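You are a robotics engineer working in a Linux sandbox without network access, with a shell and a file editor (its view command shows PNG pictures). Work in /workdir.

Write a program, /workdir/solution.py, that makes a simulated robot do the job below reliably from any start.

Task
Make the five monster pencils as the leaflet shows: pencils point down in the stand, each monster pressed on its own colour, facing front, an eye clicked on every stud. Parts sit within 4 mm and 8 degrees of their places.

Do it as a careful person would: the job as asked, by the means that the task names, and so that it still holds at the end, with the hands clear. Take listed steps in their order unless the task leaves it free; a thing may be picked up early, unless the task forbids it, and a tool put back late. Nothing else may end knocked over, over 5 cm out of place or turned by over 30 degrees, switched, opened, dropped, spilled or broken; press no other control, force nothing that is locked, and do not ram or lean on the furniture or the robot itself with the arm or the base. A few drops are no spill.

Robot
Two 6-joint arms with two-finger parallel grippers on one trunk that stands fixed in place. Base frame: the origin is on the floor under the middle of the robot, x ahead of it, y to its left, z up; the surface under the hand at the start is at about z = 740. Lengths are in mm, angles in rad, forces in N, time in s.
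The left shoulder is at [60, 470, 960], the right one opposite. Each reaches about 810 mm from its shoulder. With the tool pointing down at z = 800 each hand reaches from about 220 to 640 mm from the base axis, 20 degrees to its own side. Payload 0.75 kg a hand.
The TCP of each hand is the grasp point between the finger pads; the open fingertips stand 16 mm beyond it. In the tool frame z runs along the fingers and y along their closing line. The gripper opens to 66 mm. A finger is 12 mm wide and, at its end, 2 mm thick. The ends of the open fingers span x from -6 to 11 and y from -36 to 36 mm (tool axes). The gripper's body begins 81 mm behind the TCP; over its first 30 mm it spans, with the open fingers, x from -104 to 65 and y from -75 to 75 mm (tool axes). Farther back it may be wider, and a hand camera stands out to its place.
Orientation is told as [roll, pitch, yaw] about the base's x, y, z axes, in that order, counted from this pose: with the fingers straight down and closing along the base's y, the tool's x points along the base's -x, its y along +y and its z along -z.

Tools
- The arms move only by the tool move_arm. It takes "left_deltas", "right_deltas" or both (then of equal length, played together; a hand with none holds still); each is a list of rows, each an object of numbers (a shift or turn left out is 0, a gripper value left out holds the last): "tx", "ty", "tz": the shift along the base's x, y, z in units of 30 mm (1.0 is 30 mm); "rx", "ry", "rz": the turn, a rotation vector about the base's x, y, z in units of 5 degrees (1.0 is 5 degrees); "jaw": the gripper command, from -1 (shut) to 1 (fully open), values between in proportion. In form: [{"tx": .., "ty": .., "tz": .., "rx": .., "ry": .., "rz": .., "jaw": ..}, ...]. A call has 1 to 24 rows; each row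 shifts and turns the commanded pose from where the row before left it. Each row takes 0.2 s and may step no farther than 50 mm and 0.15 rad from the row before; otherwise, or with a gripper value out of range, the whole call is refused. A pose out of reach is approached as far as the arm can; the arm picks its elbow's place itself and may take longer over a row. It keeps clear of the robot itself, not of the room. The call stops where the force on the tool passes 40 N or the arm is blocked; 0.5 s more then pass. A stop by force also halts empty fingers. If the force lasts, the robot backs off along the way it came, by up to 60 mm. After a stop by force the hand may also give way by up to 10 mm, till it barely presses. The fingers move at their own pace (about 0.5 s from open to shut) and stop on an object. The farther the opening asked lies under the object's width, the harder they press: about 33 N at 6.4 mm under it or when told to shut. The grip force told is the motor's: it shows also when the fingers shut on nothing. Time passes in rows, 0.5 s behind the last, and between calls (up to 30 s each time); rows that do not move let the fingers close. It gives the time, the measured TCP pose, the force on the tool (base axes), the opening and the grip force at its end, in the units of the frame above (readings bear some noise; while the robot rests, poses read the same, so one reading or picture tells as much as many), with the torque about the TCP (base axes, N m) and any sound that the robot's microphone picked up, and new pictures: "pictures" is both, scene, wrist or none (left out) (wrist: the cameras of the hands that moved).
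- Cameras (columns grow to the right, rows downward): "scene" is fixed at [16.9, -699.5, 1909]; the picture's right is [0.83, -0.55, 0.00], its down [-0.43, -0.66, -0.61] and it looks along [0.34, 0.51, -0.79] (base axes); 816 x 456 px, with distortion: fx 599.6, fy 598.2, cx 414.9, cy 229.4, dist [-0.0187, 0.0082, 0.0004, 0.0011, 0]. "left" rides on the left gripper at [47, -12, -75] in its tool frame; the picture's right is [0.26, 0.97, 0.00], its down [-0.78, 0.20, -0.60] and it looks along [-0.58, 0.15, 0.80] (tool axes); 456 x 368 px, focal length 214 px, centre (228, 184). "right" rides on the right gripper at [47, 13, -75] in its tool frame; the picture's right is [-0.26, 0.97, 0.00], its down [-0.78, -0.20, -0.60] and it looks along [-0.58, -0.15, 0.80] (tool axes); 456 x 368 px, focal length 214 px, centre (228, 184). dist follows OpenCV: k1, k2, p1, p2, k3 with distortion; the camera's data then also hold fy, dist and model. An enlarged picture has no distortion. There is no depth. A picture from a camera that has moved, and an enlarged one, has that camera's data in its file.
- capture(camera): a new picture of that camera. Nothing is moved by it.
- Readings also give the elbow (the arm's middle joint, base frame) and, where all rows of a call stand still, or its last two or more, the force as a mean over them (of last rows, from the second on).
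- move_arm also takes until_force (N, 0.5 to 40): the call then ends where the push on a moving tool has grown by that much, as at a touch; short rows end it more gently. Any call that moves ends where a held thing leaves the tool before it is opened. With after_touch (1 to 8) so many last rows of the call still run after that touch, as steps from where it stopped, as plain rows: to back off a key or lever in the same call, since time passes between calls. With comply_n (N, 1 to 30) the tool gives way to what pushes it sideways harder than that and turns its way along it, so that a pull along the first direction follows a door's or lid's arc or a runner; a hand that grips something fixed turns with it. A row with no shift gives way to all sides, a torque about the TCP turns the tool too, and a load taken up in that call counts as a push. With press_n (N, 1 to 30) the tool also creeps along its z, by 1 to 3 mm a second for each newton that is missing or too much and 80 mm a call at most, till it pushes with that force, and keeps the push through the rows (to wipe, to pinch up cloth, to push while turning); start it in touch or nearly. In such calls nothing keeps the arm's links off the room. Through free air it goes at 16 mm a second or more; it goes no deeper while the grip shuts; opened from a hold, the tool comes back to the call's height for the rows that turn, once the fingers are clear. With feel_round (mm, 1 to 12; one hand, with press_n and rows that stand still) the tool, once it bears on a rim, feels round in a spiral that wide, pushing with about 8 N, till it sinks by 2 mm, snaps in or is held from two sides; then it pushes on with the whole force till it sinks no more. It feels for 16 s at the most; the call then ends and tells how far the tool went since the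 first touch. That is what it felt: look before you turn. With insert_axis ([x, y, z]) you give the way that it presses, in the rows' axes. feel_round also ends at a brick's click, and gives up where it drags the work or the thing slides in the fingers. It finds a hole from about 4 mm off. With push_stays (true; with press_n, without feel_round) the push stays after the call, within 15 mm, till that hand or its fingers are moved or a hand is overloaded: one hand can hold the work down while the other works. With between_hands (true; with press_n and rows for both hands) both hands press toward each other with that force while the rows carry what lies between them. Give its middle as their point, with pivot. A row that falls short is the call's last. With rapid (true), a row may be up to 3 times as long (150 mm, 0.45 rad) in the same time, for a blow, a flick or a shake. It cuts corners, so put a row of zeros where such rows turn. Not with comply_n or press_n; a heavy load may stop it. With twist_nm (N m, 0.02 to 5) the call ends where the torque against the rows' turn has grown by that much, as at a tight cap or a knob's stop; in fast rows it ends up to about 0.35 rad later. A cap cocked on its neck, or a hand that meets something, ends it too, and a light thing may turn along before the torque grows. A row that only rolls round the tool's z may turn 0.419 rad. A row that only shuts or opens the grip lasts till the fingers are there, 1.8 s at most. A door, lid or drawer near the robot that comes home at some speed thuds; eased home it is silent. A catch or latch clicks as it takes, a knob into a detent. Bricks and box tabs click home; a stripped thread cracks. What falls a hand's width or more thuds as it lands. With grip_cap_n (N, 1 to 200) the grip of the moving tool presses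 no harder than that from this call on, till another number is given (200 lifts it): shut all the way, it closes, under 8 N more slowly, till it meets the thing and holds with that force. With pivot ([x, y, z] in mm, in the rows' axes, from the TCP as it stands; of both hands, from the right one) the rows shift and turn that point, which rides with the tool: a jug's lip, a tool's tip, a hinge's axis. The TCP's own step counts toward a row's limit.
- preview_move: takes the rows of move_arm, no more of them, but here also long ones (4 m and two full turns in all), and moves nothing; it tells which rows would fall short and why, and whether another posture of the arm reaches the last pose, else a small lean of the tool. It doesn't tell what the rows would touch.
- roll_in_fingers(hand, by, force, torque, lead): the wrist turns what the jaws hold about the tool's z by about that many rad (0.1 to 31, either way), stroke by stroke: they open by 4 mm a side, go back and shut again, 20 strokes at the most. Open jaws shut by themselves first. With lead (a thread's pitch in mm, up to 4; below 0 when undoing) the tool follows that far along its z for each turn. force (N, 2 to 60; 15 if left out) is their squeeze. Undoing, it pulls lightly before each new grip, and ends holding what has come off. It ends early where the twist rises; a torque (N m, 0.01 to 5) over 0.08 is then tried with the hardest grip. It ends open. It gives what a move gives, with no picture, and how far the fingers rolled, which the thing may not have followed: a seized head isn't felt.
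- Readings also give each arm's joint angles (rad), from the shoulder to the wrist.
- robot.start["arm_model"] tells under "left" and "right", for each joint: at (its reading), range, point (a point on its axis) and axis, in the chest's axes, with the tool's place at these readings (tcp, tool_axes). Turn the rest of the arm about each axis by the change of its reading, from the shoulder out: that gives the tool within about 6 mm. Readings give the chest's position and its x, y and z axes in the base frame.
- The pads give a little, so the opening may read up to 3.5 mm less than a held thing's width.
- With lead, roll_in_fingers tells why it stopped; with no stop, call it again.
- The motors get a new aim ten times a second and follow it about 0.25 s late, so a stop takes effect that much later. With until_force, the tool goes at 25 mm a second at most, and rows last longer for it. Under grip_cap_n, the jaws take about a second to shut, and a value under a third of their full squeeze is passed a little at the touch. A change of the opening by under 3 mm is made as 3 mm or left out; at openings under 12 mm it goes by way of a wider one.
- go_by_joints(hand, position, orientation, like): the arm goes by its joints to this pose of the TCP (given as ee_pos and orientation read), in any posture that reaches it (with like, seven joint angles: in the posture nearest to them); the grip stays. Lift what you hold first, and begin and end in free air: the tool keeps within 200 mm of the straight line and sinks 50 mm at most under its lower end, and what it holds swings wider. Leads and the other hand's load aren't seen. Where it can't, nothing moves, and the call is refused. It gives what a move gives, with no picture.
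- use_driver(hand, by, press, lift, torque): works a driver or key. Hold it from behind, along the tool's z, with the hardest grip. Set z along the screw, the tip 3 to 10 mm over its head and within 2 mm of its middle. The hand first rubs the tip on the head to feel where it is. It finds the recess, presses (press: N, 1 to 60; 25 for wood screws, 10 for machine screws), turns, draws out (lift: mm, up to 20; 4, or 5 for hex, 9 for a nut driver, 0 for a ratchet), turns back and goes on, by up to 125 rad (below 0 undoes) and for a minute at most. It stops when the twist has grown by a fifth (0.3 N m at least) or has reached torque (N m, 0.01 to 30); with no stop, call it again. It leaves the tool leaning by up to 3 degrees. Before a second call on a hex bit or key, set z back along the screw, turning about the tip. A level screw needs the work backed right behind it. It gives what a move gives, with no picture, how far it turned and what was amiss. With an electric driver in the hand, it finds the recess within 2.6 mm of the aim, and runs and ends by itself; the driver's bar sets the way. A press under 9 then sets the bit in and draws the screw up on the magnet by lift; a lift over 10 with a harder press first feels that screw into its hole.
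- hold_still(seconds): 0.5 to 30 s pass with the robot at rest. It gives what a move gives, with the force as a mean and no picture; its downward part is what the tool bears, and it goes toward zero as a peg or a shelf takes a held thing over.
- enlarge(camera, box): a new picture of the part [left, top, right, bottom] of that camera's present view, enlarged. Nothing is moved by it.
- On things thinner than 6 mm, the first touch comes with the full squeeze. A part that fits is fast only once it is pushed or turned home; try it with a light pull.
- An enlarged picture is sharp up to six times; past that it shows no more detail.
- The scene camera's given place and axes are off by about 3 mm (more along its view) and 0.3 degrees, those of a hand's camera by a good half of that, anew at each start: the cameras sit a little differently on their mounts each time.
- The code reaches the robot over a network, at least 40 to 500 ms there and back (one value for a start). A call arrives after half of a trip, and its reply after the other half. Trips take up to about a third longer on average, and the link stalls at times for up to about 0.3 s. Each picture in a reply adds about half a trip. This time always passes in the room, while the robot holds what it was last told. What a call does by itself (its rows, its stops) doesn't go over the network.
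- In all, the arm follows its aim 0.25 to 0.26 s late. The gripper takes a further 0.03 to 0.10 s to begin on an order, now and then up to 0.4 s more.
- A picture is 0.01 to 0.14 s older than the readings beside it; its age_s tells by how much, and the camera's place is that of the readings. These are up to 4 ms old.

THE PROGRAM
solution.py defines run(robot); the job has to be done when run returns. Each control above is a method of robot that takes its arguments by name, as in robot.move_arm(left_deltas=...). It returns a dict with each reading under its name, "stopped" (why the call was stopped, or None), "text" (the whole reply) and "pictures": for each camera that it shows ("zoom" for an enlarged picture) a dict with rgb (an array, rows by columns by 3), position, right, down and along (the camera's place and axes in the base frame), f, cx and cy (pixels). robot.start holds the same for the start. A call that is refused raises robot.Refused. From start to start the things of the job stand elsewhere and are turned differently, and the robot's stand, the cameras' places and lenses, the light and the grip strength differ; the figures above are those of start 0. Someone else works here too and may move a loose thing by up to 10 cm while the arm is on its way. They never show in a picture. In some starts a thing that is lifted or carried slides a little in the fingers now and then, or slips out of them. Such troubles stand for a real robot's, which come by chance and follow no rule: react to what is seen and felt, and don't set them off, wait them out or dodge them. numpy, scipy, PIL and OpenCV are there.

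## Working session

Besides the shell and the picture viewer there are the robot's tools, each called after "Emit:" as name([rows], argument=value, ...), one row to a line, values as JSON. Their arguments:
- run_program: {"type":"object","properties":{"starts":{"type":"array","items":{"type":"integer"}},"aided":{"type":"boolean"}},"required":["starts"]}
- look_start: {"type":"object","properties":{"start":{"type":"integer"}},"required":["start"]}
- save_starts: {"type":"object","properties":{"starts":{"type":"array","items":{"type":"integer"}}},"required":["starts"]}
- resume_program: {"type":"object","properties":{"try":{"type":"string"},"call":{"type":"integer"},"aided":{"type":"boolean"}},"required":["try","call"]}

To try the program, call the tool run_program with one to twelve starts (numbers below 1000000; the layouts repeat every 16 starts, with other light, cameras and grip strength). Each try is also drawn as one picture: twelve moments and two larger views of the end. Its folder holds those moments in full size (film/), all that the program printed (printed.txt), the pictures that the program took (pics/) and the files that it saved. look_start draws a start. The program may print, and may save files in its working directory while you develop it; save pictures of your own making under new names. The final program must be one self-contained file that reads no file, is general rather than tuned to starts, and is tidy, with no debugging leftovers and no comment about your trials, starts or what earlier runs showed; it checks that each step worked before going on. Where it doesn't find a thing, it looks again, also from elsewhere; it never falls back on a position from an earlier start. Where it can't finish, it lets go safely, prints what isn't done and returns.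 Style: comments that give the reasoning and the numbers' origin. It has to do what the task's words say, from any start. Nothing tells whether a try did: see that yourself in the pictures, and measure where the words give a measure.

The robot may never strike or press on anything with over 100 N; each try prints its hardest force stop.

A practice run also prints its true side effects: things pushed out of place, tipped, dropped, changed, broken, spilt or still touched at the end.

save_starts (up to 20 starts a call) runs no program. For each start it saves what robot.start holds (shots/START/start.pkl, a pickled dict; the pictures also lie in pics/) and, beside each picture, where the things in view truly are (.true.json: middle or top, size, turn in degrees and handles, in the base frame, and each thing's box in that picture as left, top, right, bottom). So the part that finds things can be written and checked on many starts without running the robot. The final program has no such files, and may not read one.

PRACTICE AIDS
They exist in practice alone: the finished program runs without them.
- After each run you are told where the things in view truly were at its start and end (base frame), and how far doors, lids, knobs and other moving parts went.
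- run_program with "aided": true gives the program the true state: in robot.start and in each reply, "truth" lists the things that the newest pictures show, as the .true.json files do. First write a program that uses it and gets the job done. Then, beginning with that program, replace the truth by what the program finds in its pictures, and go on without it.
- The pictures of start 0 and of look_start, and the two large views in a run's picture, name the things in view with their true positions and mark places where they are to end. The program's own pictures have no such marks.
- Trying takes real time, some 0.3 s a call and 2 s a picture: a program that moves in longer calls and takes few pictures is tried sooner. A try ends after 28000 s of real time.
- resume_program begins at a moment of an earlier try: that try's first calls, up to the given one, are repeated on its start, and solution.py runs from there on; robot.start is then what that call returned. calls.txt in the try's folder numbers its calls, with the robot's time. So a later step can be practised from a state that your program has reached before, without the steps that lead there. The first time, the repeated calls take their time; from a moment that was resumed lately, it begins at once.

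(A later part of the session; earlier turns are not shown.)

```bash
cd /workdir; cat src/f_close.py src/g_world.py src/h_plan.py src/i_survey.py
```

```text
# ---------------------------------------------------------------- finding things in close-ups

# A monster's own axes: x from its face to its back, z up, the origin 27 over its socket's mouth.
# An eye's are alike, with the origin in the middle of the ball.
SOCKET, FLANGE, STUD_APART = -27., 22., 11.5
EYE_RADIUS = 9.5
TWO_EYED = 'purple', 'orange', 'red'
DARK_MOUTHED = 'green', 'orange'


def studs_of(colour):
    """Middles of the flanges' tops, in the monster's axes."""
    return np.array([[0, y, FLANGE] for y in ((STUD_APART, -STUD_APART) if colour in TWO_EYED else (0,))])


def pale(patch):
    """White plastic or yarn: hardly coloured, and not much darker than the brightest round it."""
    bright = np.percentile(patch.grey, 97)
    return ramp(patch.blur(patch.saturation, 0.2), 0.42, 0.22) * ramp(patch.grey, 0.2 * bright, 0.4 * bright)


def ball_score(patch):
    """An eye's ball: white, ribbed where mat and wall are smooth, and with a round edge."""
    shade = np.log(patch.grey + 20)
    filled = cv2.morphologyEx(shade, cv2.MORPH_CLOSE, np.ones((5, 5)))      # without the ribs' grooves
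    undyed = ramp(patch.blur(patch.saturation, 0.3), 0.4, 0.2)
    ribs = patch.blur(filled - patch.blur(shade, 0.1), 0.3) * undyed
    ribs = np.clip(ribs / (np.percentile(ribs, 100 - 8 * min(1, 2000 / patch.step ** 2 / ribs.size)) + 1e-3), 0, 1)
    white = ramp(filled - np.percentile(filled, 97), -0.7, -0.2) * undyed
    from_middle = norm(patch.offsets(13), axis=2)
    disc = (from_middle < EYE_RADIUS + 0.3).astype(np.uint8)
    ribbed = patch.contrast(ribs, disc, 2.2) + patch.mean(ribs, disc) - patch.ring(ribs, 11, 14)
    return (patch.rim(filled, from_middle < EYE_RADIUS, 0.3, 0.03) + ribbed / 2) * patch.mean(white, disc) ** 2


def stud_score(patch, colour):
    """The middle of a stud's flange, 12 across under a pin 5 high, by its white against the yarn."""
    yarn, stud = patch.tint(colour), patch.outline(11, cylinder(6, -2.3, 0), cylinder(2.2, 0, 5))
    return patch.contrast(pale(patch) * (1 - yarn) - yarn, stud, 2) / 2


def sight_ball(view, guess, reach):
    patch = Patch(view, guess, reach + 14)
    return patch.peak(ball_score(patch), reach)


def sight_stud(view, colour, guess, reach):
    patch = Patch(view, guess, reach + 14)
    return patch.peak(stud_score(patch, colour), reach)


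def sight_crown(view, monster, guess, reach, turns=np.radians(np.arange(-12, 13, 4))):
    """The middle between a monster's studs, by these or by the eyes on them; and which turn fits."""
    patch, studs = Patch(view, guess, reach + 30), studs_of(monster.colour) * [1, 1, 0]
    scores = [ball_score(patch) if k in monster.eyes else stud_score(patch, monster.colour) for k in range(len(studs))]
    studs[list(monster.eyes), 2] = EYE_HEIGHT
    found = [(patch.peak(np.mean([patch.seen_from(score, turn(2, angle) @ monster.axes @ stud)
                                  for score, stud in zip(scores, studs)], 0), reach), angle)
             for angle in (turns if len(studs) > 1 else [0.])]
    return max(found, key=lambda f: f[0].score)


def sight_pupil(view, guess, reach):
    """A pupil: a black bead, 6 across, with no black round it."""
    patch = Patch(view, guess, reach + 6)
    bright = np.percentile(patch.grey, 90)
    disc = (norm(patch.offsets(5), axis=2) < 3).astype(np.uint8)
    return patch.peak(patch.contrast(ramp(patch.grey, 0.42 * bright, 0.25 * bright) * patch.open, disc, 1.5), reach)


def sight_top(view, colour, guess, reach):
    """A standing pencil's blunt end: the lead, 2 across, in bare wood, with the painted shaft under it."""
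    patch = Patch(view, guess, reach + 12)
    squash = abs(patch.sight[2])
    end, paint = patch.outline(12, cylinder(3.8, 0, 0)), patch.hued(colour) * ramp(patch.saturation, 0.1, 0.3)
    shaft = patch.mean(paint, patch.outline(12, cylinder(2.8, -14, 0)) > end)       # sunlight may bleach it
    wood = np.interp(patch.ring(patch.saturation, 1.5, 2.8, squash), [0.04, 0.12, 0.55, 0.68], [0, 1, 1, 0])
    return patch.peak(patch.dark_spot(1, 2.2, squash) * wood * (0.6 + 0.4 * shaft) * 1.5, reach)


def sight_shaft(view, colour, guess, reach):
    """The middle of a standing pencil, 7.5 thick, at the height of the guess."""
    patch = Patch(view, guess, reach + 10)
    across, along = np.abs(np.moveaxis(patch.offsets(8), -1, 0))
    paint = patch.tint(colour)
    score = patch.mean(paint, (across < 3.7) & (along < 6)) - patch.mean(paint, (across > 3.7) & (across < 6) & (along < 6))
    return patch.peak(score * (np.abs(patch.at[..., 1]) < 0.1), reach)


def face_turn(view, colour, place, axes, turns):
    """Of these turns about its own z, the one that puts a monster's mouth where it shows; its plainness."""
    patch = Patch(view, place, 34)
    depth, bulge = (16.5, 0.004) if colour in TWO_EYED else (18.5, 0.02)
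    y, z = np.meshgrid(np.arange(-13.5, 14, 0.5), np.arange(-6.5, 7, 0.5))
    if colour in DARK_MOUTHED:      # a smile of black thread, 15 wide, with less colour than the yarn round it
        chroma = patch.value * patch.saturation
        thread = ramp(patch.blur(chroma, 0.3) / (patch.blur(chroma, 2.5) + 3), 0.85, 0.35)
        mouth, rest = (np.abs(y) < 7.5) & (np.abs(z + 2 - 0.075 * y * y) < 0.7), 1
    else:                           # a white zigzag
        yarn = np.median(patch.value[(patch.tint(colour) > 0.5) | (norm(patch.at, axis=2) < 3)])
        thread = patch.blur(ramp(patch.saturation, 0.42, 0.22) * ramp(patch.value, 0.6 * yarn, 0.9 * yarn), 0.5)
        mouth, rest = (np.abs(y) < 8.5) & (np.abs(z) < 3), 2
    body, found = patch.blur(patch.hued(colour), 1), [(0., 0.)]
    for angle, height in itertools.product(turns, np.arange(-15, -5, 0.5)):
        turned = axes @ turn(2, angle)
        if turned[:, 0] @ patch.sight > 0.55:
            sight = place + np.stack([bulge * y * y - depth, y, z + height], -1) @ turned.T - view.place
            on_patch = view.place + sight * ((place - view.place) @ patch.sight / (sight @ patch.sight))[..., None]
            at = ((on_patch - place) @ patch.directions.T / patch.step + len(thread) // 2).astype(np.float32)
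            seen, around = (cv2.remap(image, at, None, cv2.INTER_LINEAR) for image in (thread, body))
            found.append(((seen[mouth].mean() - rest * seen[~mouth].mean()) * around[~mouth].mean(), angle))
    scores, angles = np.array(found).T
    off = wrap(angles - angles[scores.argmax()])
    weight = np.maximum(scores - 0.8 * scores.max(), 0) * (np.abs(off) < 0.3) + 1e-12
    return angles[scores.argmax()] + weight @ off / weight.sum(), scores.max()


# ---------------------------------------------------------------- the things on the table

# Each kind as a rounded box in its own axes: half sizes and radius. A pencil's z runs from its
# point to its end.
BODIES = {'pencil': ((0, 0, 83.5), 4.), 'monster': ((4, 10, 9), 13.), 'eye': ((0, 0, 0), 9.5)}


class Part:
    """A pencil, monster or eye, with its origin and axes as last known."""

    def __init__(self, kind, colour, place=np.zeros(3), axes=np.eye(3)):
        self.kind, self.colour, self.place, self.axes = kind, colour, place, axes
        self.known = False      # it has had a close look since it was last moved
        self.placed = False
        self.checked = False    # it has been seen in its place
        self.eyes, self.finished = {}, False    # of a monster: its eyes by their studs, and seen so

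    def __str__(self):
        return '%s %s' % (self.colour, self.kind)

    def move(self, place, axes):
        """Note a new pose; the eyes on a monster go along."""
        self.place, self.axes = place, axes
        for stud, eye in self.eyes.items():
            eye.move(self.stud(stud) + EYE_HEIGHT * axes[:, 2], axes)

    def stud(self, index):
        return self.place + self.axes @ studs_of(self.colour)[index]

    def bare_studs(self):
        return [k for k in range(len(studs_of(self.colour))) if k not in self.eyes]

    def solid(self):
        return solid(self.place, *BODIES[self.kind], self.axes)

    def balls(self):
        """Balls that fill it, in its own axes."""
        half, radius = BODIES[self.kind]
        centres = np.transpose(combinations(*(np.linspace(-h, h, int(np.ceil(h / radius)) + 1) for h in half)))
        return np.c_[centres, np.full(len(centres), radius)]


def lying(way):
    """Axes of a lying pencil; its x, which is ahead once it stands, points down."""
    return np.stack([-UP, np.cross(way, -UP), way], 1)


class World:
    """What is known of the table. Until it is surveyed, all up to 80 over it counts as solid."""

    def __init__(self):
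        self.surveyed, self.level, self.holes = False, MAT, None
        self.pencils, self.monsters = ({c: Part(kind, c) for c in COLOURS} for kind in ('pencil', 'monster'))
        self.eyes, self.fixtures, self.pegs = [], [], {}
        self.blanks = []        # where an eye seemed to be and none was

    def parts(self):
        return [*self.pencils.values(), *self.monsters.values(), *self.eyes]

    def hole(self, colour):
        return self.holes[list(COLOURS).index(colour)]

    def front(self):
        """The stand's axes: x from its front to its back."""
        return turn(2, heading(self.holes[0] - self.holes[-1]) - np.pi / 2)

    def solids(self, without=()):
        """The mat, the robot's own plate (up to x 215 and z 833), the stand, and then all else."""
        mat = solid([600, 0, self.level - 500], (600, 1500, 500))
        plate = solid([-285, 0, 333], (500, 1500, 500), 4)
        if self.holes is None:
            return [mat, plate, solid([600, 0, MAT], (400, 1500, 80))]
        stand = solid(self.holes.mean(0) - STAND_HEIGHT / 2 * UP, (*STAND_HALF, STAND_HEIGHT / 2), 0, self.front())
        return [mat, plate, stand] + self.fixtures + [part.solid() for part in self.parts() if part not in without]


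# ---------------------------------------------------------------- choosing poses

LIFT = 50.      # a monster's peg is 28 deep in it


def near(solids, point, within):
    return [s for s in solids if distance(point, [s]) < within]


def vantage(arm, points, rises, wish, hidden_by, keep_off):
    """Joint angles for a look at the first of the points that shows them all, and their cost.

    The line of sight rises by one of `rises` (degrees); `wish` puts a cost on its direction. It
    lies in the plane between the open fingers, 10 to 50 degrees off the tool's axis, which may
    be spun round it. It has to pass `hidden_by`, and the arm has to keep off `keep_off`.
    """
    side, rise, far, off, spin = combinations(np.arange(36), rises, (135, 170, 220, 290, 380),
                                              (10, 30, 50), np.arange(-120, 121, 30.))
    frame = turn(2, np.radians(10 * side)) @ turn(1, -np.radians(rise))
    sight, R = frame[:, :, 0], frame @ turn(0, np.radians(spin)) @ tool(0, 90 - off)
    camera = points[0] - far[:, None] * sight
    p = camera - R @ arm.mount[0]
    q = arm.joints(p, R)
    cost = (arm.strain(q) + 0.12 * np.nan_to_num(np.abs(q - arm.q).sum(1)) + (far - 135) / 90
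            + 0.1 * (np.abs(spin) / 90 + np.abs(off - 30) / 20) + wish(sight) + arm.rig.whim(12)[side // 3])
    order = np.flatnonzero(np.isfinite(cost))
    for point in points:
        cost[order] += 4 * ramp(arm.outlook(((point - p[order])[:, None] @ R[order])[:, 0]), 25, 0) ** 2
    order = order[np.argsort(cost[order])]
    line = points[0] + np.linspace(0.06, 1, 30)[:, None, None] * (camera[order] - points[0])
    order = order[distance(line, near(hidden_by, points[0], 380)).min(0) > 5]
    for first in range(0, len(order), 80):
        some = order[first:first + 80]
        some = some[arm.clearance(q[some], keep_off, OPEN) > 16]
        if len(some):
            return q[some[0]], cost[some[0]]
    return None, np.inf


def grips_for(kind):
    """The ways to hold a kind of part, a cost for each, and the opening to come at it with.

    The pads' middle is at x 2.5, and the fingers end at z 16.
    """
    if kind == 'pencil':        # 10 behind its middle, which is between the rack's rails
        tilt, depth = combinations((70, 80, 90, 60), (8, 13, 15))
        R, cost = tool(0, tilt), np.abs(tilt - 70) / 40 + (depth - 8) / 5
        at = np.c_[np.full(len(R), 2.5), 0 * depth, depth] - 10 * R[:, 2]
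        return Grip(at, np.swapaxes(R, 1, 2)), cost, 26.
    if kind == 'monster':       # across its width or its depth, as square as may be
        face, askew, tilt = combinations((0, 90, -90, 180), np.arange(-24, 25, 6.), (28, 34, 40, 46, 52, 60, 70))
        R, cost = tool(face + askew, tilt), (askew / 24) ** 2 + 0.2 * (face % 180 > 0) + ((tilt - 40) / 25) ** 2
        return Grip(np.tile([2.5, 0, 6], (len(R), 1)), np.swapaxes(R, 1, 2)), cost, 60.
    # An eye: the pupil, 3 in radius, may hardly stand out of the ball toward a pad, and no corner
    # of a fingertip may come lower than its foot. Past a roll of 105 the camera can't see under it.
    azimuth, tilt, roll = combinations(np.arange(-180, 180, 10.), np.arange(12, 53, 8.), np.arange(-105, 106, 15.))
    R = tool(azimuth, tilt, roll)
    pupil = np.abs(R[:, :, 1] @ PUPIL)
    cost = 0.3 * (roll / 90) ** 2 + ramp(pupil, 5, 7.2) ** 2
    fit = (pupil < 7.2) & (np.abs(R[:, 2]) @ [7.5, 14.5, 3.5] < EYE_HEIGHT)
    return Grip(np.tile([2.5, 0, 12.5], (fit.sum(), 1)), np.swapaxes(R[fit], 1, 2)), cost[fit], 26.


def effort(arm, grips, place, axes, solids, gap, rise=LIFT):
    """For each grip, the cost of holding a part at a pose and `rise` over it; infinite if it can't be.

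    A nearly straight elbow and a turned forearm both make fine moves and pushes go astray.
    Fingertips may come close to the mat; from other things the hand should keep 8.
    """
    p, R = grips.pose(place, axes)
    q, above = arm.joints(p, R), arm.joints(p + rise * UP, R)
    awkward = ramp(q[..., 2], 1.3, 0.5) ** 2 + 0.3 * (np.abs(q[..., 3]) + np.abs(q - above).sum(-1))
    cost = arm.strain(q) + arm.strain(above) + np.nan_to_num(awkward)
    reached = np.isfinite(cost)
    room, over_mat = (arm.clearance(q[reached], some, gap) for some in (near(solids[1:], place, 250), solids[:1]))
    tight = 4 * ramp(room, 8, 0) ** 3 + ramp(over_mat, 3, -1) ** 2
    cost[reached] += np.where((room > 0.5) & (over_mat > -0.5), tight, np.inf)
    return cost


def efforts(rig, kind, place, axes, solids, rise=LIFT):
    """The effort for each arm and each grip of a kind of part."""
    grips, _, gap = grips_for(kind)
    return np.array([effort(arm, grips, place, axes, solids, gap, rise) for arm in rig.arms])


def taking(rig, part):
    """The cost of taking a part where it is, for each arm and grip."""
    return grips_for(part.kind)[1] + efforts(rig, part.kind, part.place, part.axes, rig.world.solids([part]))


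def cheapest(rig, part, costs):
    """The arm and the grip with the least cost."""
    if not np.isfinite(costs.min()):
        raise Trouble('no hand can bring the %s to its place' % part)
    side, index = np.unravel_index(np.argmin(costs + 0.5 * rig.whim(costs.shape)), costs.shape)
    grip = grips_for(part.kind)[0].only(index)
    log('  grip', part, rig.arms[side].name, 'az', np.degrees(heading(grip.axes[2])), 'tilt', np.degrees(np.arccos(-grip.axes[2, 2])), 'slant', np.degrees(grip.axes[1, 2]), 'xz', grip.axes[0, 2], 'cost', costs.min())  #dev
    return rig.arms[side], grip


def stops(world, part):
    """Poses of a part at rest on the mat (upright, but a pencil lying) with room for a hand round it.

    The mat reaches 195 in front of the stand's middle.
    """
    x, y = combinations((-95, -120, -145, -165), np.arange(-160, 161, 40))
    spots = world.holes[2] + np.c_[x, y, 0 * x] @ world.front().T
    spots[:, 2] = world.level + {'pencil': 3.5, 'monster': -SOCKET, 'eye': EYE_HEIGHT}[part.kind]
    others, balls = world.solids([part])[1:], part.balls()
    room = distance(spots + 10 * UP, others)
    poses = [(spot, lying(axes[:, 0]) if part.kind == 'pencil' else axes)
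             for spot in spots[room > min(45, room.max() - 8)] for axes in turn(2, np.radians(np.arange(-180, 180, 30)))]
    return [(place, axes) for place, axes in poses
            if (distance(place + balls[:, :3] @ axes.T, near(others, place, 110)) > balls[:, 3] + 12).all()]


def choose(rig, part, placing):
    """The arm and grip to take a part with; and a pose on the mat, if it has to change grips there.

    `placing` is the cost of doing the job with each arm and grip. A change costs 1, and is
    looked for only where the best single grip is a bad one.
    """
    world, (grips, liking, gap), first = rig.world, grips_for(part.kind), taking(rig, part)
    plans = [(np.min(first + placing), first + placing, None)]
    if plans[0][0] > 4:
        useful, bare = np.isfinite(np.minimum(first, placing)).any(0), world.solids()[:3]
        for stop in stops(world, part):
            there = np.full(first.shape, np.inf)
            there[:, useful] = [effort(arm, grips.only(useful), *stop, bare, gap) for arm in rig.arms]
            plans.append((np.min(first + there) + np.min(liking + there + placing) + 1, first + there, stop))
    cost, costs, stop = min(plans, key=lambda plan: plan[0])
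    log('  choose', cost, plans[0][0], stop and (stop[0], np.degrees(heading(stop[1][:, 0])).round()))  #dev
    return *cheapest(rig, part, costs), stop


# ---------------------------------------------------------------- the survey

# Poses of the right hand (x, y, z, azimuth, tilt, roll); the left's are their mirror image, 100
# farther left, as the mat is. The first set looks down on the whole table. The second looks out
# from widely different postures, which the calibration needs.
OVERHEAD = [(x, y, 980, azimuth, -18, 0) for x, y, azimuth in (
    (350, -400, 10), (350, -270, 10), (410, -205, -20), (350, -10, -20), (350, -75, 10), (290, -140, 40), (410, -205, 40))]
OUTWARD = [(370, -170, 930, 20, -10, 0), (330, -300, 1050, 35, 30, 0), (500, -300, 940, 55, 45, 0),
           (500, -80, 1000, 5, 45, 0), (420, 30, 920, -10, 55, 0), (370, -170, 910, 10, 65, 0),
           (450, -150, 1000, 20, 45, 70), (470, -170, 990, 20, 45, -70), (520, 70, 960, 35, 50, 0)]
TABLE = np.array([470., 65., 0.]), (250, 535)       # middle and half sizes of what the arms reach


def sweep(rig, poses):
    """Pictures with both hands, as (arm, reading, picture); from higher where things are in the way.

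    Each further attempt looks from other places.
    """
    shift, shots = 35 * np.array([np.sin(3 * rig.failures), np.sin(4 * rig.failures), 0]), []
    for arm in rig.arms:
        rig.other(arm).park()
        for x, y, z, azimuth, tilt, roll in poses:
            places = shift + [x, y * arm.side + 50 * (1 - arm.side), z] + np.outer([0, 30, 60, 90], UP)
            q = arm.joints(places, tool(azimuth * arm.side, tilt, roll * arm.side))
            q = q[arm.clearance(q, arm.obstacles()) > 25]
            if len(q):
                arm.travel(q[0], hold=1, jaw=OPEN)
                picture = arm.picture()
                shots.append((arm, arm.reading, picture))
    return shots


def views_of(shots):
    return [arm.view(picture, reading) for arm, reading, picture in shots]


def white_balance(arm, views):
    """The gains that make the mat grey. Under the hand it is the bluer half; wood is the other."""
    mat = Mosaic(views, np.array([440., 100 - 200 * arm.side, MAT]), (120, 200), 8)
    pixels = mat.rgb[mat.seen & (mat.value < 250)] + 1
    blue = pixels[:, 2] / pixels[:, 0]
    return 1 / np.median((pixels / pixels.mean(1, keepdims=True))[blue > np.median(blue)], 0)


def over_table(world, views, height, step):
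    return Mosaic(views, TABLE[0] + (world.level + height) * UP, TABLE[1], step)


def locate_stand(world, views):
    """Find the stand; what stands in it goes along."""
    holes, score = find_holes(over_table(world, views, STAND_HEIGHT, 2))
    log('  stand', holes[2], score)  #dev
    if score < 0.4:
        raise Trouble('the stand is not to be seen')
    for part in *world.pencils.values(), *world.monsters.values():
        if part.placed:
            part.move(part.place + holes[list(COLOURS).index(part.colour)] - world.hole(part.colour), part.axes)
    world.holes = holes


def locate_loose(world, views):
    """Find the parts on the table: in their rack, on their pegs or on the mat.

    One that was placed but not yet seen in its place may have fallen, so it is looked for too.
    """
    sheets = [over_table(world, views, height, 2) for height in (PENCIL_HEIGHT, 4)]
    for pencil in (p for p in world.pencils.values() if not p.checked):
        place, way, score = max((find_pencil(sheet, pencil.colour) for sheet in sheets), key=lambda f: f[2])
        log('  found', pencil, place, way * 10, score)  #dev
        if score > 0.12:
            pencil.move(place, lying(way))
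            pencil.placed = False
        elif not pencil.placed:
            raise Trouble('the %s is not to be seen' % pencil)
    sheet = over_table(world, views, PEG_HEIGHT + 5, 3)
    for monster in (m for m in world.monsters.values() if not m.checked):
        place, score = find_monster(sheet, monster.colour)
        log('  found', monster, place, score)  #dev
        if score > 0.4:
            peg = world.pegs.setdefault(monster.colour, place - 5 * UP)
            monster.move(np.r_[place[:2], peg[2] if norm(place - peg) < 15 else world.level - SOCKET], monster.axes)
            monster.placed = monster.known = False
        elif not monster.placed:
            raise Trouble('the %s is not to be seen' % monster)
    world.eyes = [eye for eye in world.eyes if eye.placed]
    sheet = over_table(world, views, EYE_HEIGHT + PUPIL[2], 1)
    allowed = 1. * (distance(sheet.grid, world.solids()[1:]) > 6)
    for blank in world.blanks:
        allowed[norm(sheet.grid - blank, axis=2) < 20] *= 0.6
    pupils = find_pupils(sheet, allowed, sum(len(studs_of(colour)) for colour in COLOURS) - len(world.eyes))
    world.eyes += [Part('eye', 'white', place - PUPIL) for place, score in pupils if score > 0.12]
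    log('  eyes', [(p[:2].round().tolist(), round(float(s), 2)) for p, s in pupils], find_pupils(sheet, allowed, len(pupils) + 1)[-1])  #dev


def first_survey(rig):
    """Calibrate, then find the stand, the fixtures and all parts."""
    world = rig.world = World()
    overhead = sweep(rig, OVERHEAD)
    shots = overhead + sweep(rig, OUTWARD)
    marks = calibrate(rig, shots)
    for arm in rig.arms:
        arm.balance = arm.balance * white_balance(arm, views_of(shot for shot in overhead if shot[0] is arm))
    views = views_of(shots)
    pickle.dump([v.__dict__ for v in views], open('over.pkl', 'wb'))  #dev
    # The calibration leaves all heights off by a few mm alike: by as much as makes the pencils sharpest.
    rack, rises = over_table(world, views, PENCIL_HEIGHT, 2), np.arange(-8, 8.1, 0.5)
    middle = np.median([find_pencil(rack, colour)[0] for colour in COLOURS], 0)
    world.level += rises[np.argmax([Mosaic(views, middle + (rise + 0.7) * UP, 90, 1).agreement() for rise in rises])]
    locate_stand(world, views)
    world.fixtures.append(find_leaflet(marks))
    locate_loose(world, views)
    for pencil in world.pencils.values():       # the rack's two rails
        world.fixtures += [solid(pencil.place + pencil.axes @ [11, 0, along], (8, 22, 7), 0, pencil.axes)
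                           for along in (-42, 48)]
    world.fixtures += [solid(peg - 20 * UP, (0, 0, 20), 4) for peg in world.pegs.values()]
    world.surveyed = True
    log('level', world.level)  #dev


def survey_again(rig):
    views = views_of(sweep(rig, OVERHEAD))
    pickle.dump([v.__dict__ for v in views], open('over%d.pkl' % rig.calls, 'wb'))  #dev
    locate_stand(rig.world, views)
    locate_loose(rig.world, views)
```

```bash
cd /workdir; cat src/j_look.py src/l_run.py src/s_dev.py
```

```text
# ---------------------------------------------------------------- looking closely

def toward(azimuth, weight=1.):
    """A wish that the line of sight heads this way; 40 degrees off costs `weight`."""
    return lambda sight: weight * (wrap(heading(sight) - azimuth) / 0.7) ** 2


def athwart(line):
    """A wish that it heads across this line: 50 degrees or more from it, and 32 at least."""
    def wish(sight):
        apart = np.abs(np.sin(heading(sight) - heading(line)))
        return np.where(apart > 0.53, 2 * ramp(apart, 0.77, 0.53) ** 2, np.inf)
    return wish


def face(rig, target, rises, wish, parts, heights=()):
    """Bring a free hand's camera to face the target, which lies in these parts. Gives the arm.

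    The picture also shows the points at `heights` over the target.
    """
    choices = []
    for arm in rig.arms:
        other = rig.other(arm)
        if not arm.held:
            busy = other.solids(None if other.held else PARKED)
            hidden_by, keep_off = rig.world.solids(parts) + busy, rig.world.solids() + busy
            choices.append((arm, *vantage(arm, target + np.outer((0, *heights), UP), rises, wish, hidden_by, keep_off)))
    arm, q, cost = min(choices, key=lambda choice: choice[2])
    log('  face', arm.name, target, cost)  #dev
    if q is None:
        raise Trouble('no hand can get a look at %s' % target.round())
    other = rig.other(arm)
    if not other.held:
        other.park()
    arm.travel(q, hold=2, jaw=OPEN)
    return arm


def inspect_pencil(view, pencil, across):
    """Bring a pencil's line up to date, in the plane that it spans with `across`."""
    across = unit(across - pencil.axes[:, 2] * (across @ pencil.axes[:, 2]))
    sheet = Mosaic([view], pencil.place, (115, 45), 1, (pencil.axes[:, 2], across))
    middle, way, score = find_line(sheet, pencil.colour, np.arange(-24, 25, 2.))
    along = (middle - pencil.place) @ way
    log('   pencil line', pencil.axes.T @ (middle - pencil.place), np.degrees(way @ across), score)  #dev
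    if score < 0.12:
        raise Trouble('the %s is not where it was' % pencil)
    pencil.move(middle - along * way, rotation(np.cross(pencil.axes[:, 2], way)) @ pencil.axes)


def from_above(sight):
    return 3 + 3 * sight[:, 2]


def inspect_monster(rig, monster):
    """Find a standing monster's pose from two sides: its place by its studs, its turn by its mouth.

    On its pencil it leans by some degrees, which the shaft shows; the mouth would seem turned by that.
    """
    top, colour = monster.place + FLANGE * UP, monster.colour
    own = [monster, *monster.eyes.values(), rig.world.pencils[colour]]
    monster.move(monster.place, turn(2, heading(monster.axes[:, 0])))
    above = face(rig, top, (-70, -62, -54), from_above, own).zoom(top, 50)
    first, angle = sight_crown(above, monster, top, 20, np.radians(np.arange(-90, 90, 4)))
    top = first.at_height(top[2])
    if not monster.placed or abs(angle) < 0.6:
        monster.move(top - FLANGE * UP, turn(2, angle) @ monster.axes)
    observer = face(rig, monster.place, (-36, -28, -20), toward(heading(monster.axes[:, 0])), own, (26, -38))
    front = observer.zoom(monster.place - 5 * UP, 56)
    second, _ = sight_crown(front, monster, top, 9)
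    top, miss = meeting([first, second])
    top, axes = second.nearest(top), np.eye(3)      # the two hands may disagree by some mm
    if monster.placed:
        shaft = sight_shaft(front, colour, top - 68 * UP, 10)
        if shaft.score < 0.2:
            raise Trouble('the %s is not on its pencil' % monster)
        axes = rotation(np.cross(UP, unit(top - shaft.point)))
    place = top - FLANGE * axes[:, 2]
    angle, plain = face_turn(front, colour, place, axes, np.radians(np.arange(-180, 180, 2)))
    log('   monster', place, np.degrees(angle), 'pair', np.degrees(heading(monster.axes[:, 0])), 'scores', first.score, second.score, plain, 'miss', miss, 'lean', np.degrees(axes[:2, 2]), true(rig, 'monster', place))  #dev
    if min(first.score, second.score) < 0.22 or miss > 4 or plain < 0.03 or abs(place[2] - monster.place[2]) > 9:
        raise Trouble('the %s is not as it should be' % monster)
    monster.move(place, turn(2, angle))
    monster.known = True
    return above


def inspect_eye(rig, eye):
    """Find an upright eye's pose by its ball and its pupil, from above."""
    above = face(rig, eye.place, (-75, -67, -59), from_above, [eye]).zoom(eye.place, 36)
    pupil = sight_pupil(above, eye.place + eye.axes @ PUPIL, 12)
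    ball = sight_ball(above, pupil.at_height(eye.place[2] + PUPIL[2]) - PUPIL[2] * UP, 13)
    place = ball.at_height(eye.place[2])
    back = place - pupil.at_height(eye.place[2] + PUPIL[2])
    log('   eye', place, np.degrees(heading(back)), 'scores', ball.score, pupil.score, norm(back[:2]), true(rig, 'eye', place))  #dev
    if ball.score < 0.18 or pupil.score < 0.25:
        rig.world.blanks.append(eye.place)
        raise Trouble('the eye is not where it was')
    eye.move(place, turn(2, heading(back)))
    eye.known = True


def sight_twice(arm, p, R, guess, sight, reach):
    """Find a point with an arm's own camera: from beside a pose, then from about there, where it stays.

    The arms' errors, up to 7 mm between them, hardly change over so short a way. So what is
    measured like this at taking and again at placing fits together within a millimetre.
    """
    height, sightings = guess[2], []
    for sideways in (60, -60, 50, -50, 40, -40), (0,):
        shifts = np.transpose(combinations(np.arange(-36, 37, 6), sideways, (0, -8, -16, -28)))
        q = arm.joints(p + shifts @ R.T, R)
        cost = (arm.strain(q) + np.abs(shifts) @ [1 / 40, -1 / 30, 1 / 25]
                + 6 * ramp(arm.outlook((guess - p) @ R - shifts), 24, 4) ** 2
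                + 9 * ramp(arm.clearance(q, arm.obstacles()), 14, 2) ** 2 + arm.rig.whim(len(q)))
        log('   look', shifts[cost.argmin()], arm.outlook((guess - p) @ R - shifts)[cost.argmin()], arm.clearance(q[cost.argmin()], arm.obstacles()), cost.min())  #dev
        arm.travel(q[cost.argmin()], hold=2)
        sightings.append(sight(arm.zoom(guess, reach + 24), guess, reach))
        guess = sightings[-1].point
    point, miss = meeting(sightings)
    log('   twice', point, 'dz', point[2] - height, 'miss', miss, 'scores', *[s.score for s in sightings])  #dev
    if miss > 1 or abs(point[2] - height) > 8 or min(s.score for s in sightings) < 0.22:
        raise Trouble('the thing at %s is not as expected' % guess.round())
    return point


def sight_hole(arm, pencil):
    """Measure a held pencil and its hole with the other hand's camera. Gives the hole.

    A picture tells exactly how far left or right of the hole the pencil is, wherever its camera
    truly stands. So a second one, from another side if that can be had, settles the rest.
    """
    rig, hole = arm.rig, arm.rig.world.hole(pencil.colour)
    across, sight = pencil.axes[:, 0], None     # the pads keep the pencil in the plane between them
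    for _ in range(2):
        try:
            observer = face(rig, hole + 55 * UP, (-35, -25), athwart(across), [pencil], (-55, 40, 80))
        except Trouble:
            if sight is None:
                raise
            break
        view = rig.kept(observer.view(observer.picture()))  #dev
        #final view = observer.view(observer.picture())
        inspect_pencil(view, pencil, across)
        top = Mosaic([view], hole, 22, 0.5)
        seen, score = top.best(top.blur(1 - top.ring(top.grey, 0, 5.4) / (top.ring(top.grey, 7.2, 10) + 1), 0.7) * (norm(top.at, axis=2) < 12))
        log('   hole', seen - hole, score)  #dev
        if score < 0.2:
            raise Trouble('the hole for the %s is not where it was' % pencil)
        normal = np.cross(UP, seen - view.place)
        hole = seen if sight is None else hole + across * ((seen - hole) @ normal) / (across @ normal)
        across = sight = unit(np.cross(normal, UP))
        if arm.clearance(arm.q, observer.solids())[0] < 0: log('   OVERLAP')  #dev
    arm.hold(pencil)
    log('   pencil in grip', arm.grip.at, np.degrees(arm.grip.axes[1, 2]), hole - rig.world.hole(pencil.colour))  #dev
    return hole


# ---------------------------------------------------------------- the whole job

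def undone(world):
    """What is left to do, in the leaflet's order: the step, its part and words for it."""
    pencils, monsters = world.pencils.values(), world.monsters.values()
    return ([(check_pencil, p, 'may not stand in its hole') if p.placed else (stand_pencil, p, 'is not in the stand')
             for p in pencils if not p.checked]
            + [(turn_front, m, 'may not face front') if m.placed else (press_monster, m, 'is not on its pencil')
               for m in monsters if not m.checked]
            + [(press_eye, m, 'lacks an eye') for m in monsters for _ in m.bare_studs()]
            + [(check_finished, m, 'has not had its last check') for m in monsters if not m.finished])


def back_off(arm):
    """From wherever a step ended, get the hand up into free air, leaving what is already placed."""
    if arm.held and arm.held.placed:
        let_go(arm)
    elif arm.clearance(arm.q, arm.obstacles())[0] < 12:
        if not arm.held:
            arm.fingers(min(arm.gap + 6, OPEN))
        arm.draw(np.zeros(3), UP if arm.held else way_out(arm.pose()[1]), 45)


def empty(arm):
    """Put a pencil back where it lay, and anything else on the mat, well away from the stand."""
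    world, part = arm.rig.world, arm.held
    if part:
        def cost(stop):
            return (effort(arm, arm.grip.only(None), *stop, world.solids([part]), arm.gap + 12)[0]
                    + (stop[0] - world.holes[2]) @ world.front()[:, 0] / 50)

        put_down(arm, *(arm.origin if part.kind == 'pencil' else min(stops(world, part), key=cost)))


def recover(rig):
    """After trouble: get clear, empty the hands and see anew where everything is."""
    for action, arm in itertools.product((back_off, empty), rig.arms):
        action(arm)
    if rig.world.surveyed:
        survey_again(rig)


def finish(rig):
    """Leave the hands empty and drawn back, as far as that can be done."""
    for arm in rig.arms:
        for action in back_off, empty, Arm.park:
            try:
                action(arm)
            except Trouble as trouble:
                print('While finishing:', trouble)


def work(rig):
    while rig.failures < 6 and undone(rig.world):
        try:
            if rig.failures:
                recover(rig)
            if not rig.world.surveyed:
                first_survey(rig)
            step, part, _ = undone(rig.world)[0]
            rig.tag = '%s %s' % (step.__name__[6:], part.colour); checkpoint(rig, '%d' % rig.calls); log('==', step.__name__, part, 'time', rig.time)  #dev
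            step(rig, part)
            rig.failures = 0
        except Trouble as trouble:
            print('Trouble:', trouble)
            log('TROUBLE', trouble, rig.calls)  #dev
            rig.failures += 1
            if rig.failures > 3: break  #dev
        except Exception:  #dev
            import traceback; log(traceback.format_exc()); print('CRASH'); return  #dev
    finish(rig)
    for _, part, words in undone(rig.world):
        log('Not done: the %s %s.' % (part, words))  #dev
        #final print('Not done: the %s %s.' % (part, words))


def run(robot):
    work(restore(robot, BLOB) if robot.start['time'] > 1 else Rig(robot, World()))  #dev
    #final work(Rig(robot, World()))


def checkpoint(rig, name):  #dev
    robot, rig.robot = rig.robot, None  #dev
    import io  #dev
    class P(pickle.Pickler):  #dev
        def persistent_id(s, o): return o.__name__ if isinstance(o, type) and o in (Rig, Arm, World, Part, Grip) else None  #dev
    def flat(o):  #dev
        return dict(o.__dict__)  #dev
    parts = rig.world.parts(); W = flat(rig.world)  #dev
    for k in ('pencils', 'monsters', 'eyes'): W.pop(k)  #dev
    A = [{**flat(a), 'rig': None, 'held': parts.index(a.held) if a.held else None, 'grip': a.grip and tuple(a.grip)} for a in rig.arms]  #dev
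    pickle.dump((rig.calls, W, [{**flat(p), 'eyes': {k: parts.index(e) for k, e in p.eyes.items()}} for p in parts], A, getattr(rig, 'memo', {})), open('ck_%s.pkl' % name, 'wb')); rig.robot = robot  #dev
    log('CHECKPOINT', name, rig.calls)  #dev
def restore(robot, blob):  #dev
    import base64  #dev
    calls, W, P, A, memo = pickle.loads(base64.b64decode(blob)); w = World(); w.__dict__.update(W); parts = []  #dev
    for d in P:  #dev
        p = Part.__new__(Part); p.__dict__.update(d); parts.append(p)  #dev
        if p.kind == 'eye': w.eyes.append(p)  #dev
        else: getattr(w, p.kind + 's')[p.colour] = p  #dev
    for p in parts: p.eyes = {k: parts[i] for k, i in getattr(p, 'eyes', {}).items()}; p.held = getattr(p, 'held', False); p.known = getattr(p, 'known', False); p.finished = getattr(p, 'finished', False); p.checked = getattr(p, 'checked', p.placed)  #dev
    w.surveyed = True  #dev
    rig = Rig.__new__(Rig); rig.robot, rig.world, rig.calls, rig.truth, rig.nviews, rig.tag, rig.memo, rig.heard = robot, w, calls, robot.start.get('truth'), 0, '', memo, ''  #dev
    rig.time = rig.failures = 0  #dev
    rig.arms = tuple(Arm.__new__(Arm) for a in A)  #dev
    for a, d in zip(rig.arms, A): a.__dict__.update(d); a.rig = rig; a.held = None if d['held'] is None else parts[d['held']]; a.grip = d['grip'] and Grip(*d['grip'])  #dev
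    return rig  #dev
def true(rig, kind, p):  #dev
    T = [t for t in rig.truth or [] if t['name'].endswith(kind)]  #dev
    if not T: return None  #dev
    t = min(T, key=lambda t: norm(np.array(t['centre']) - p)); return t['centre'], t['yaw'] + 90, t['tilt']  #dev
def gap_to_truth(rig, part):  #dev
    t = true(rig, part.kind, part.place)  #dev
    return t and norm(part.place - t[0]) < 30 and ('T', part.place - t[0], round(np.degrees(heading(part.axes[:, 0])) - t[1]), t[2])  #dev
```

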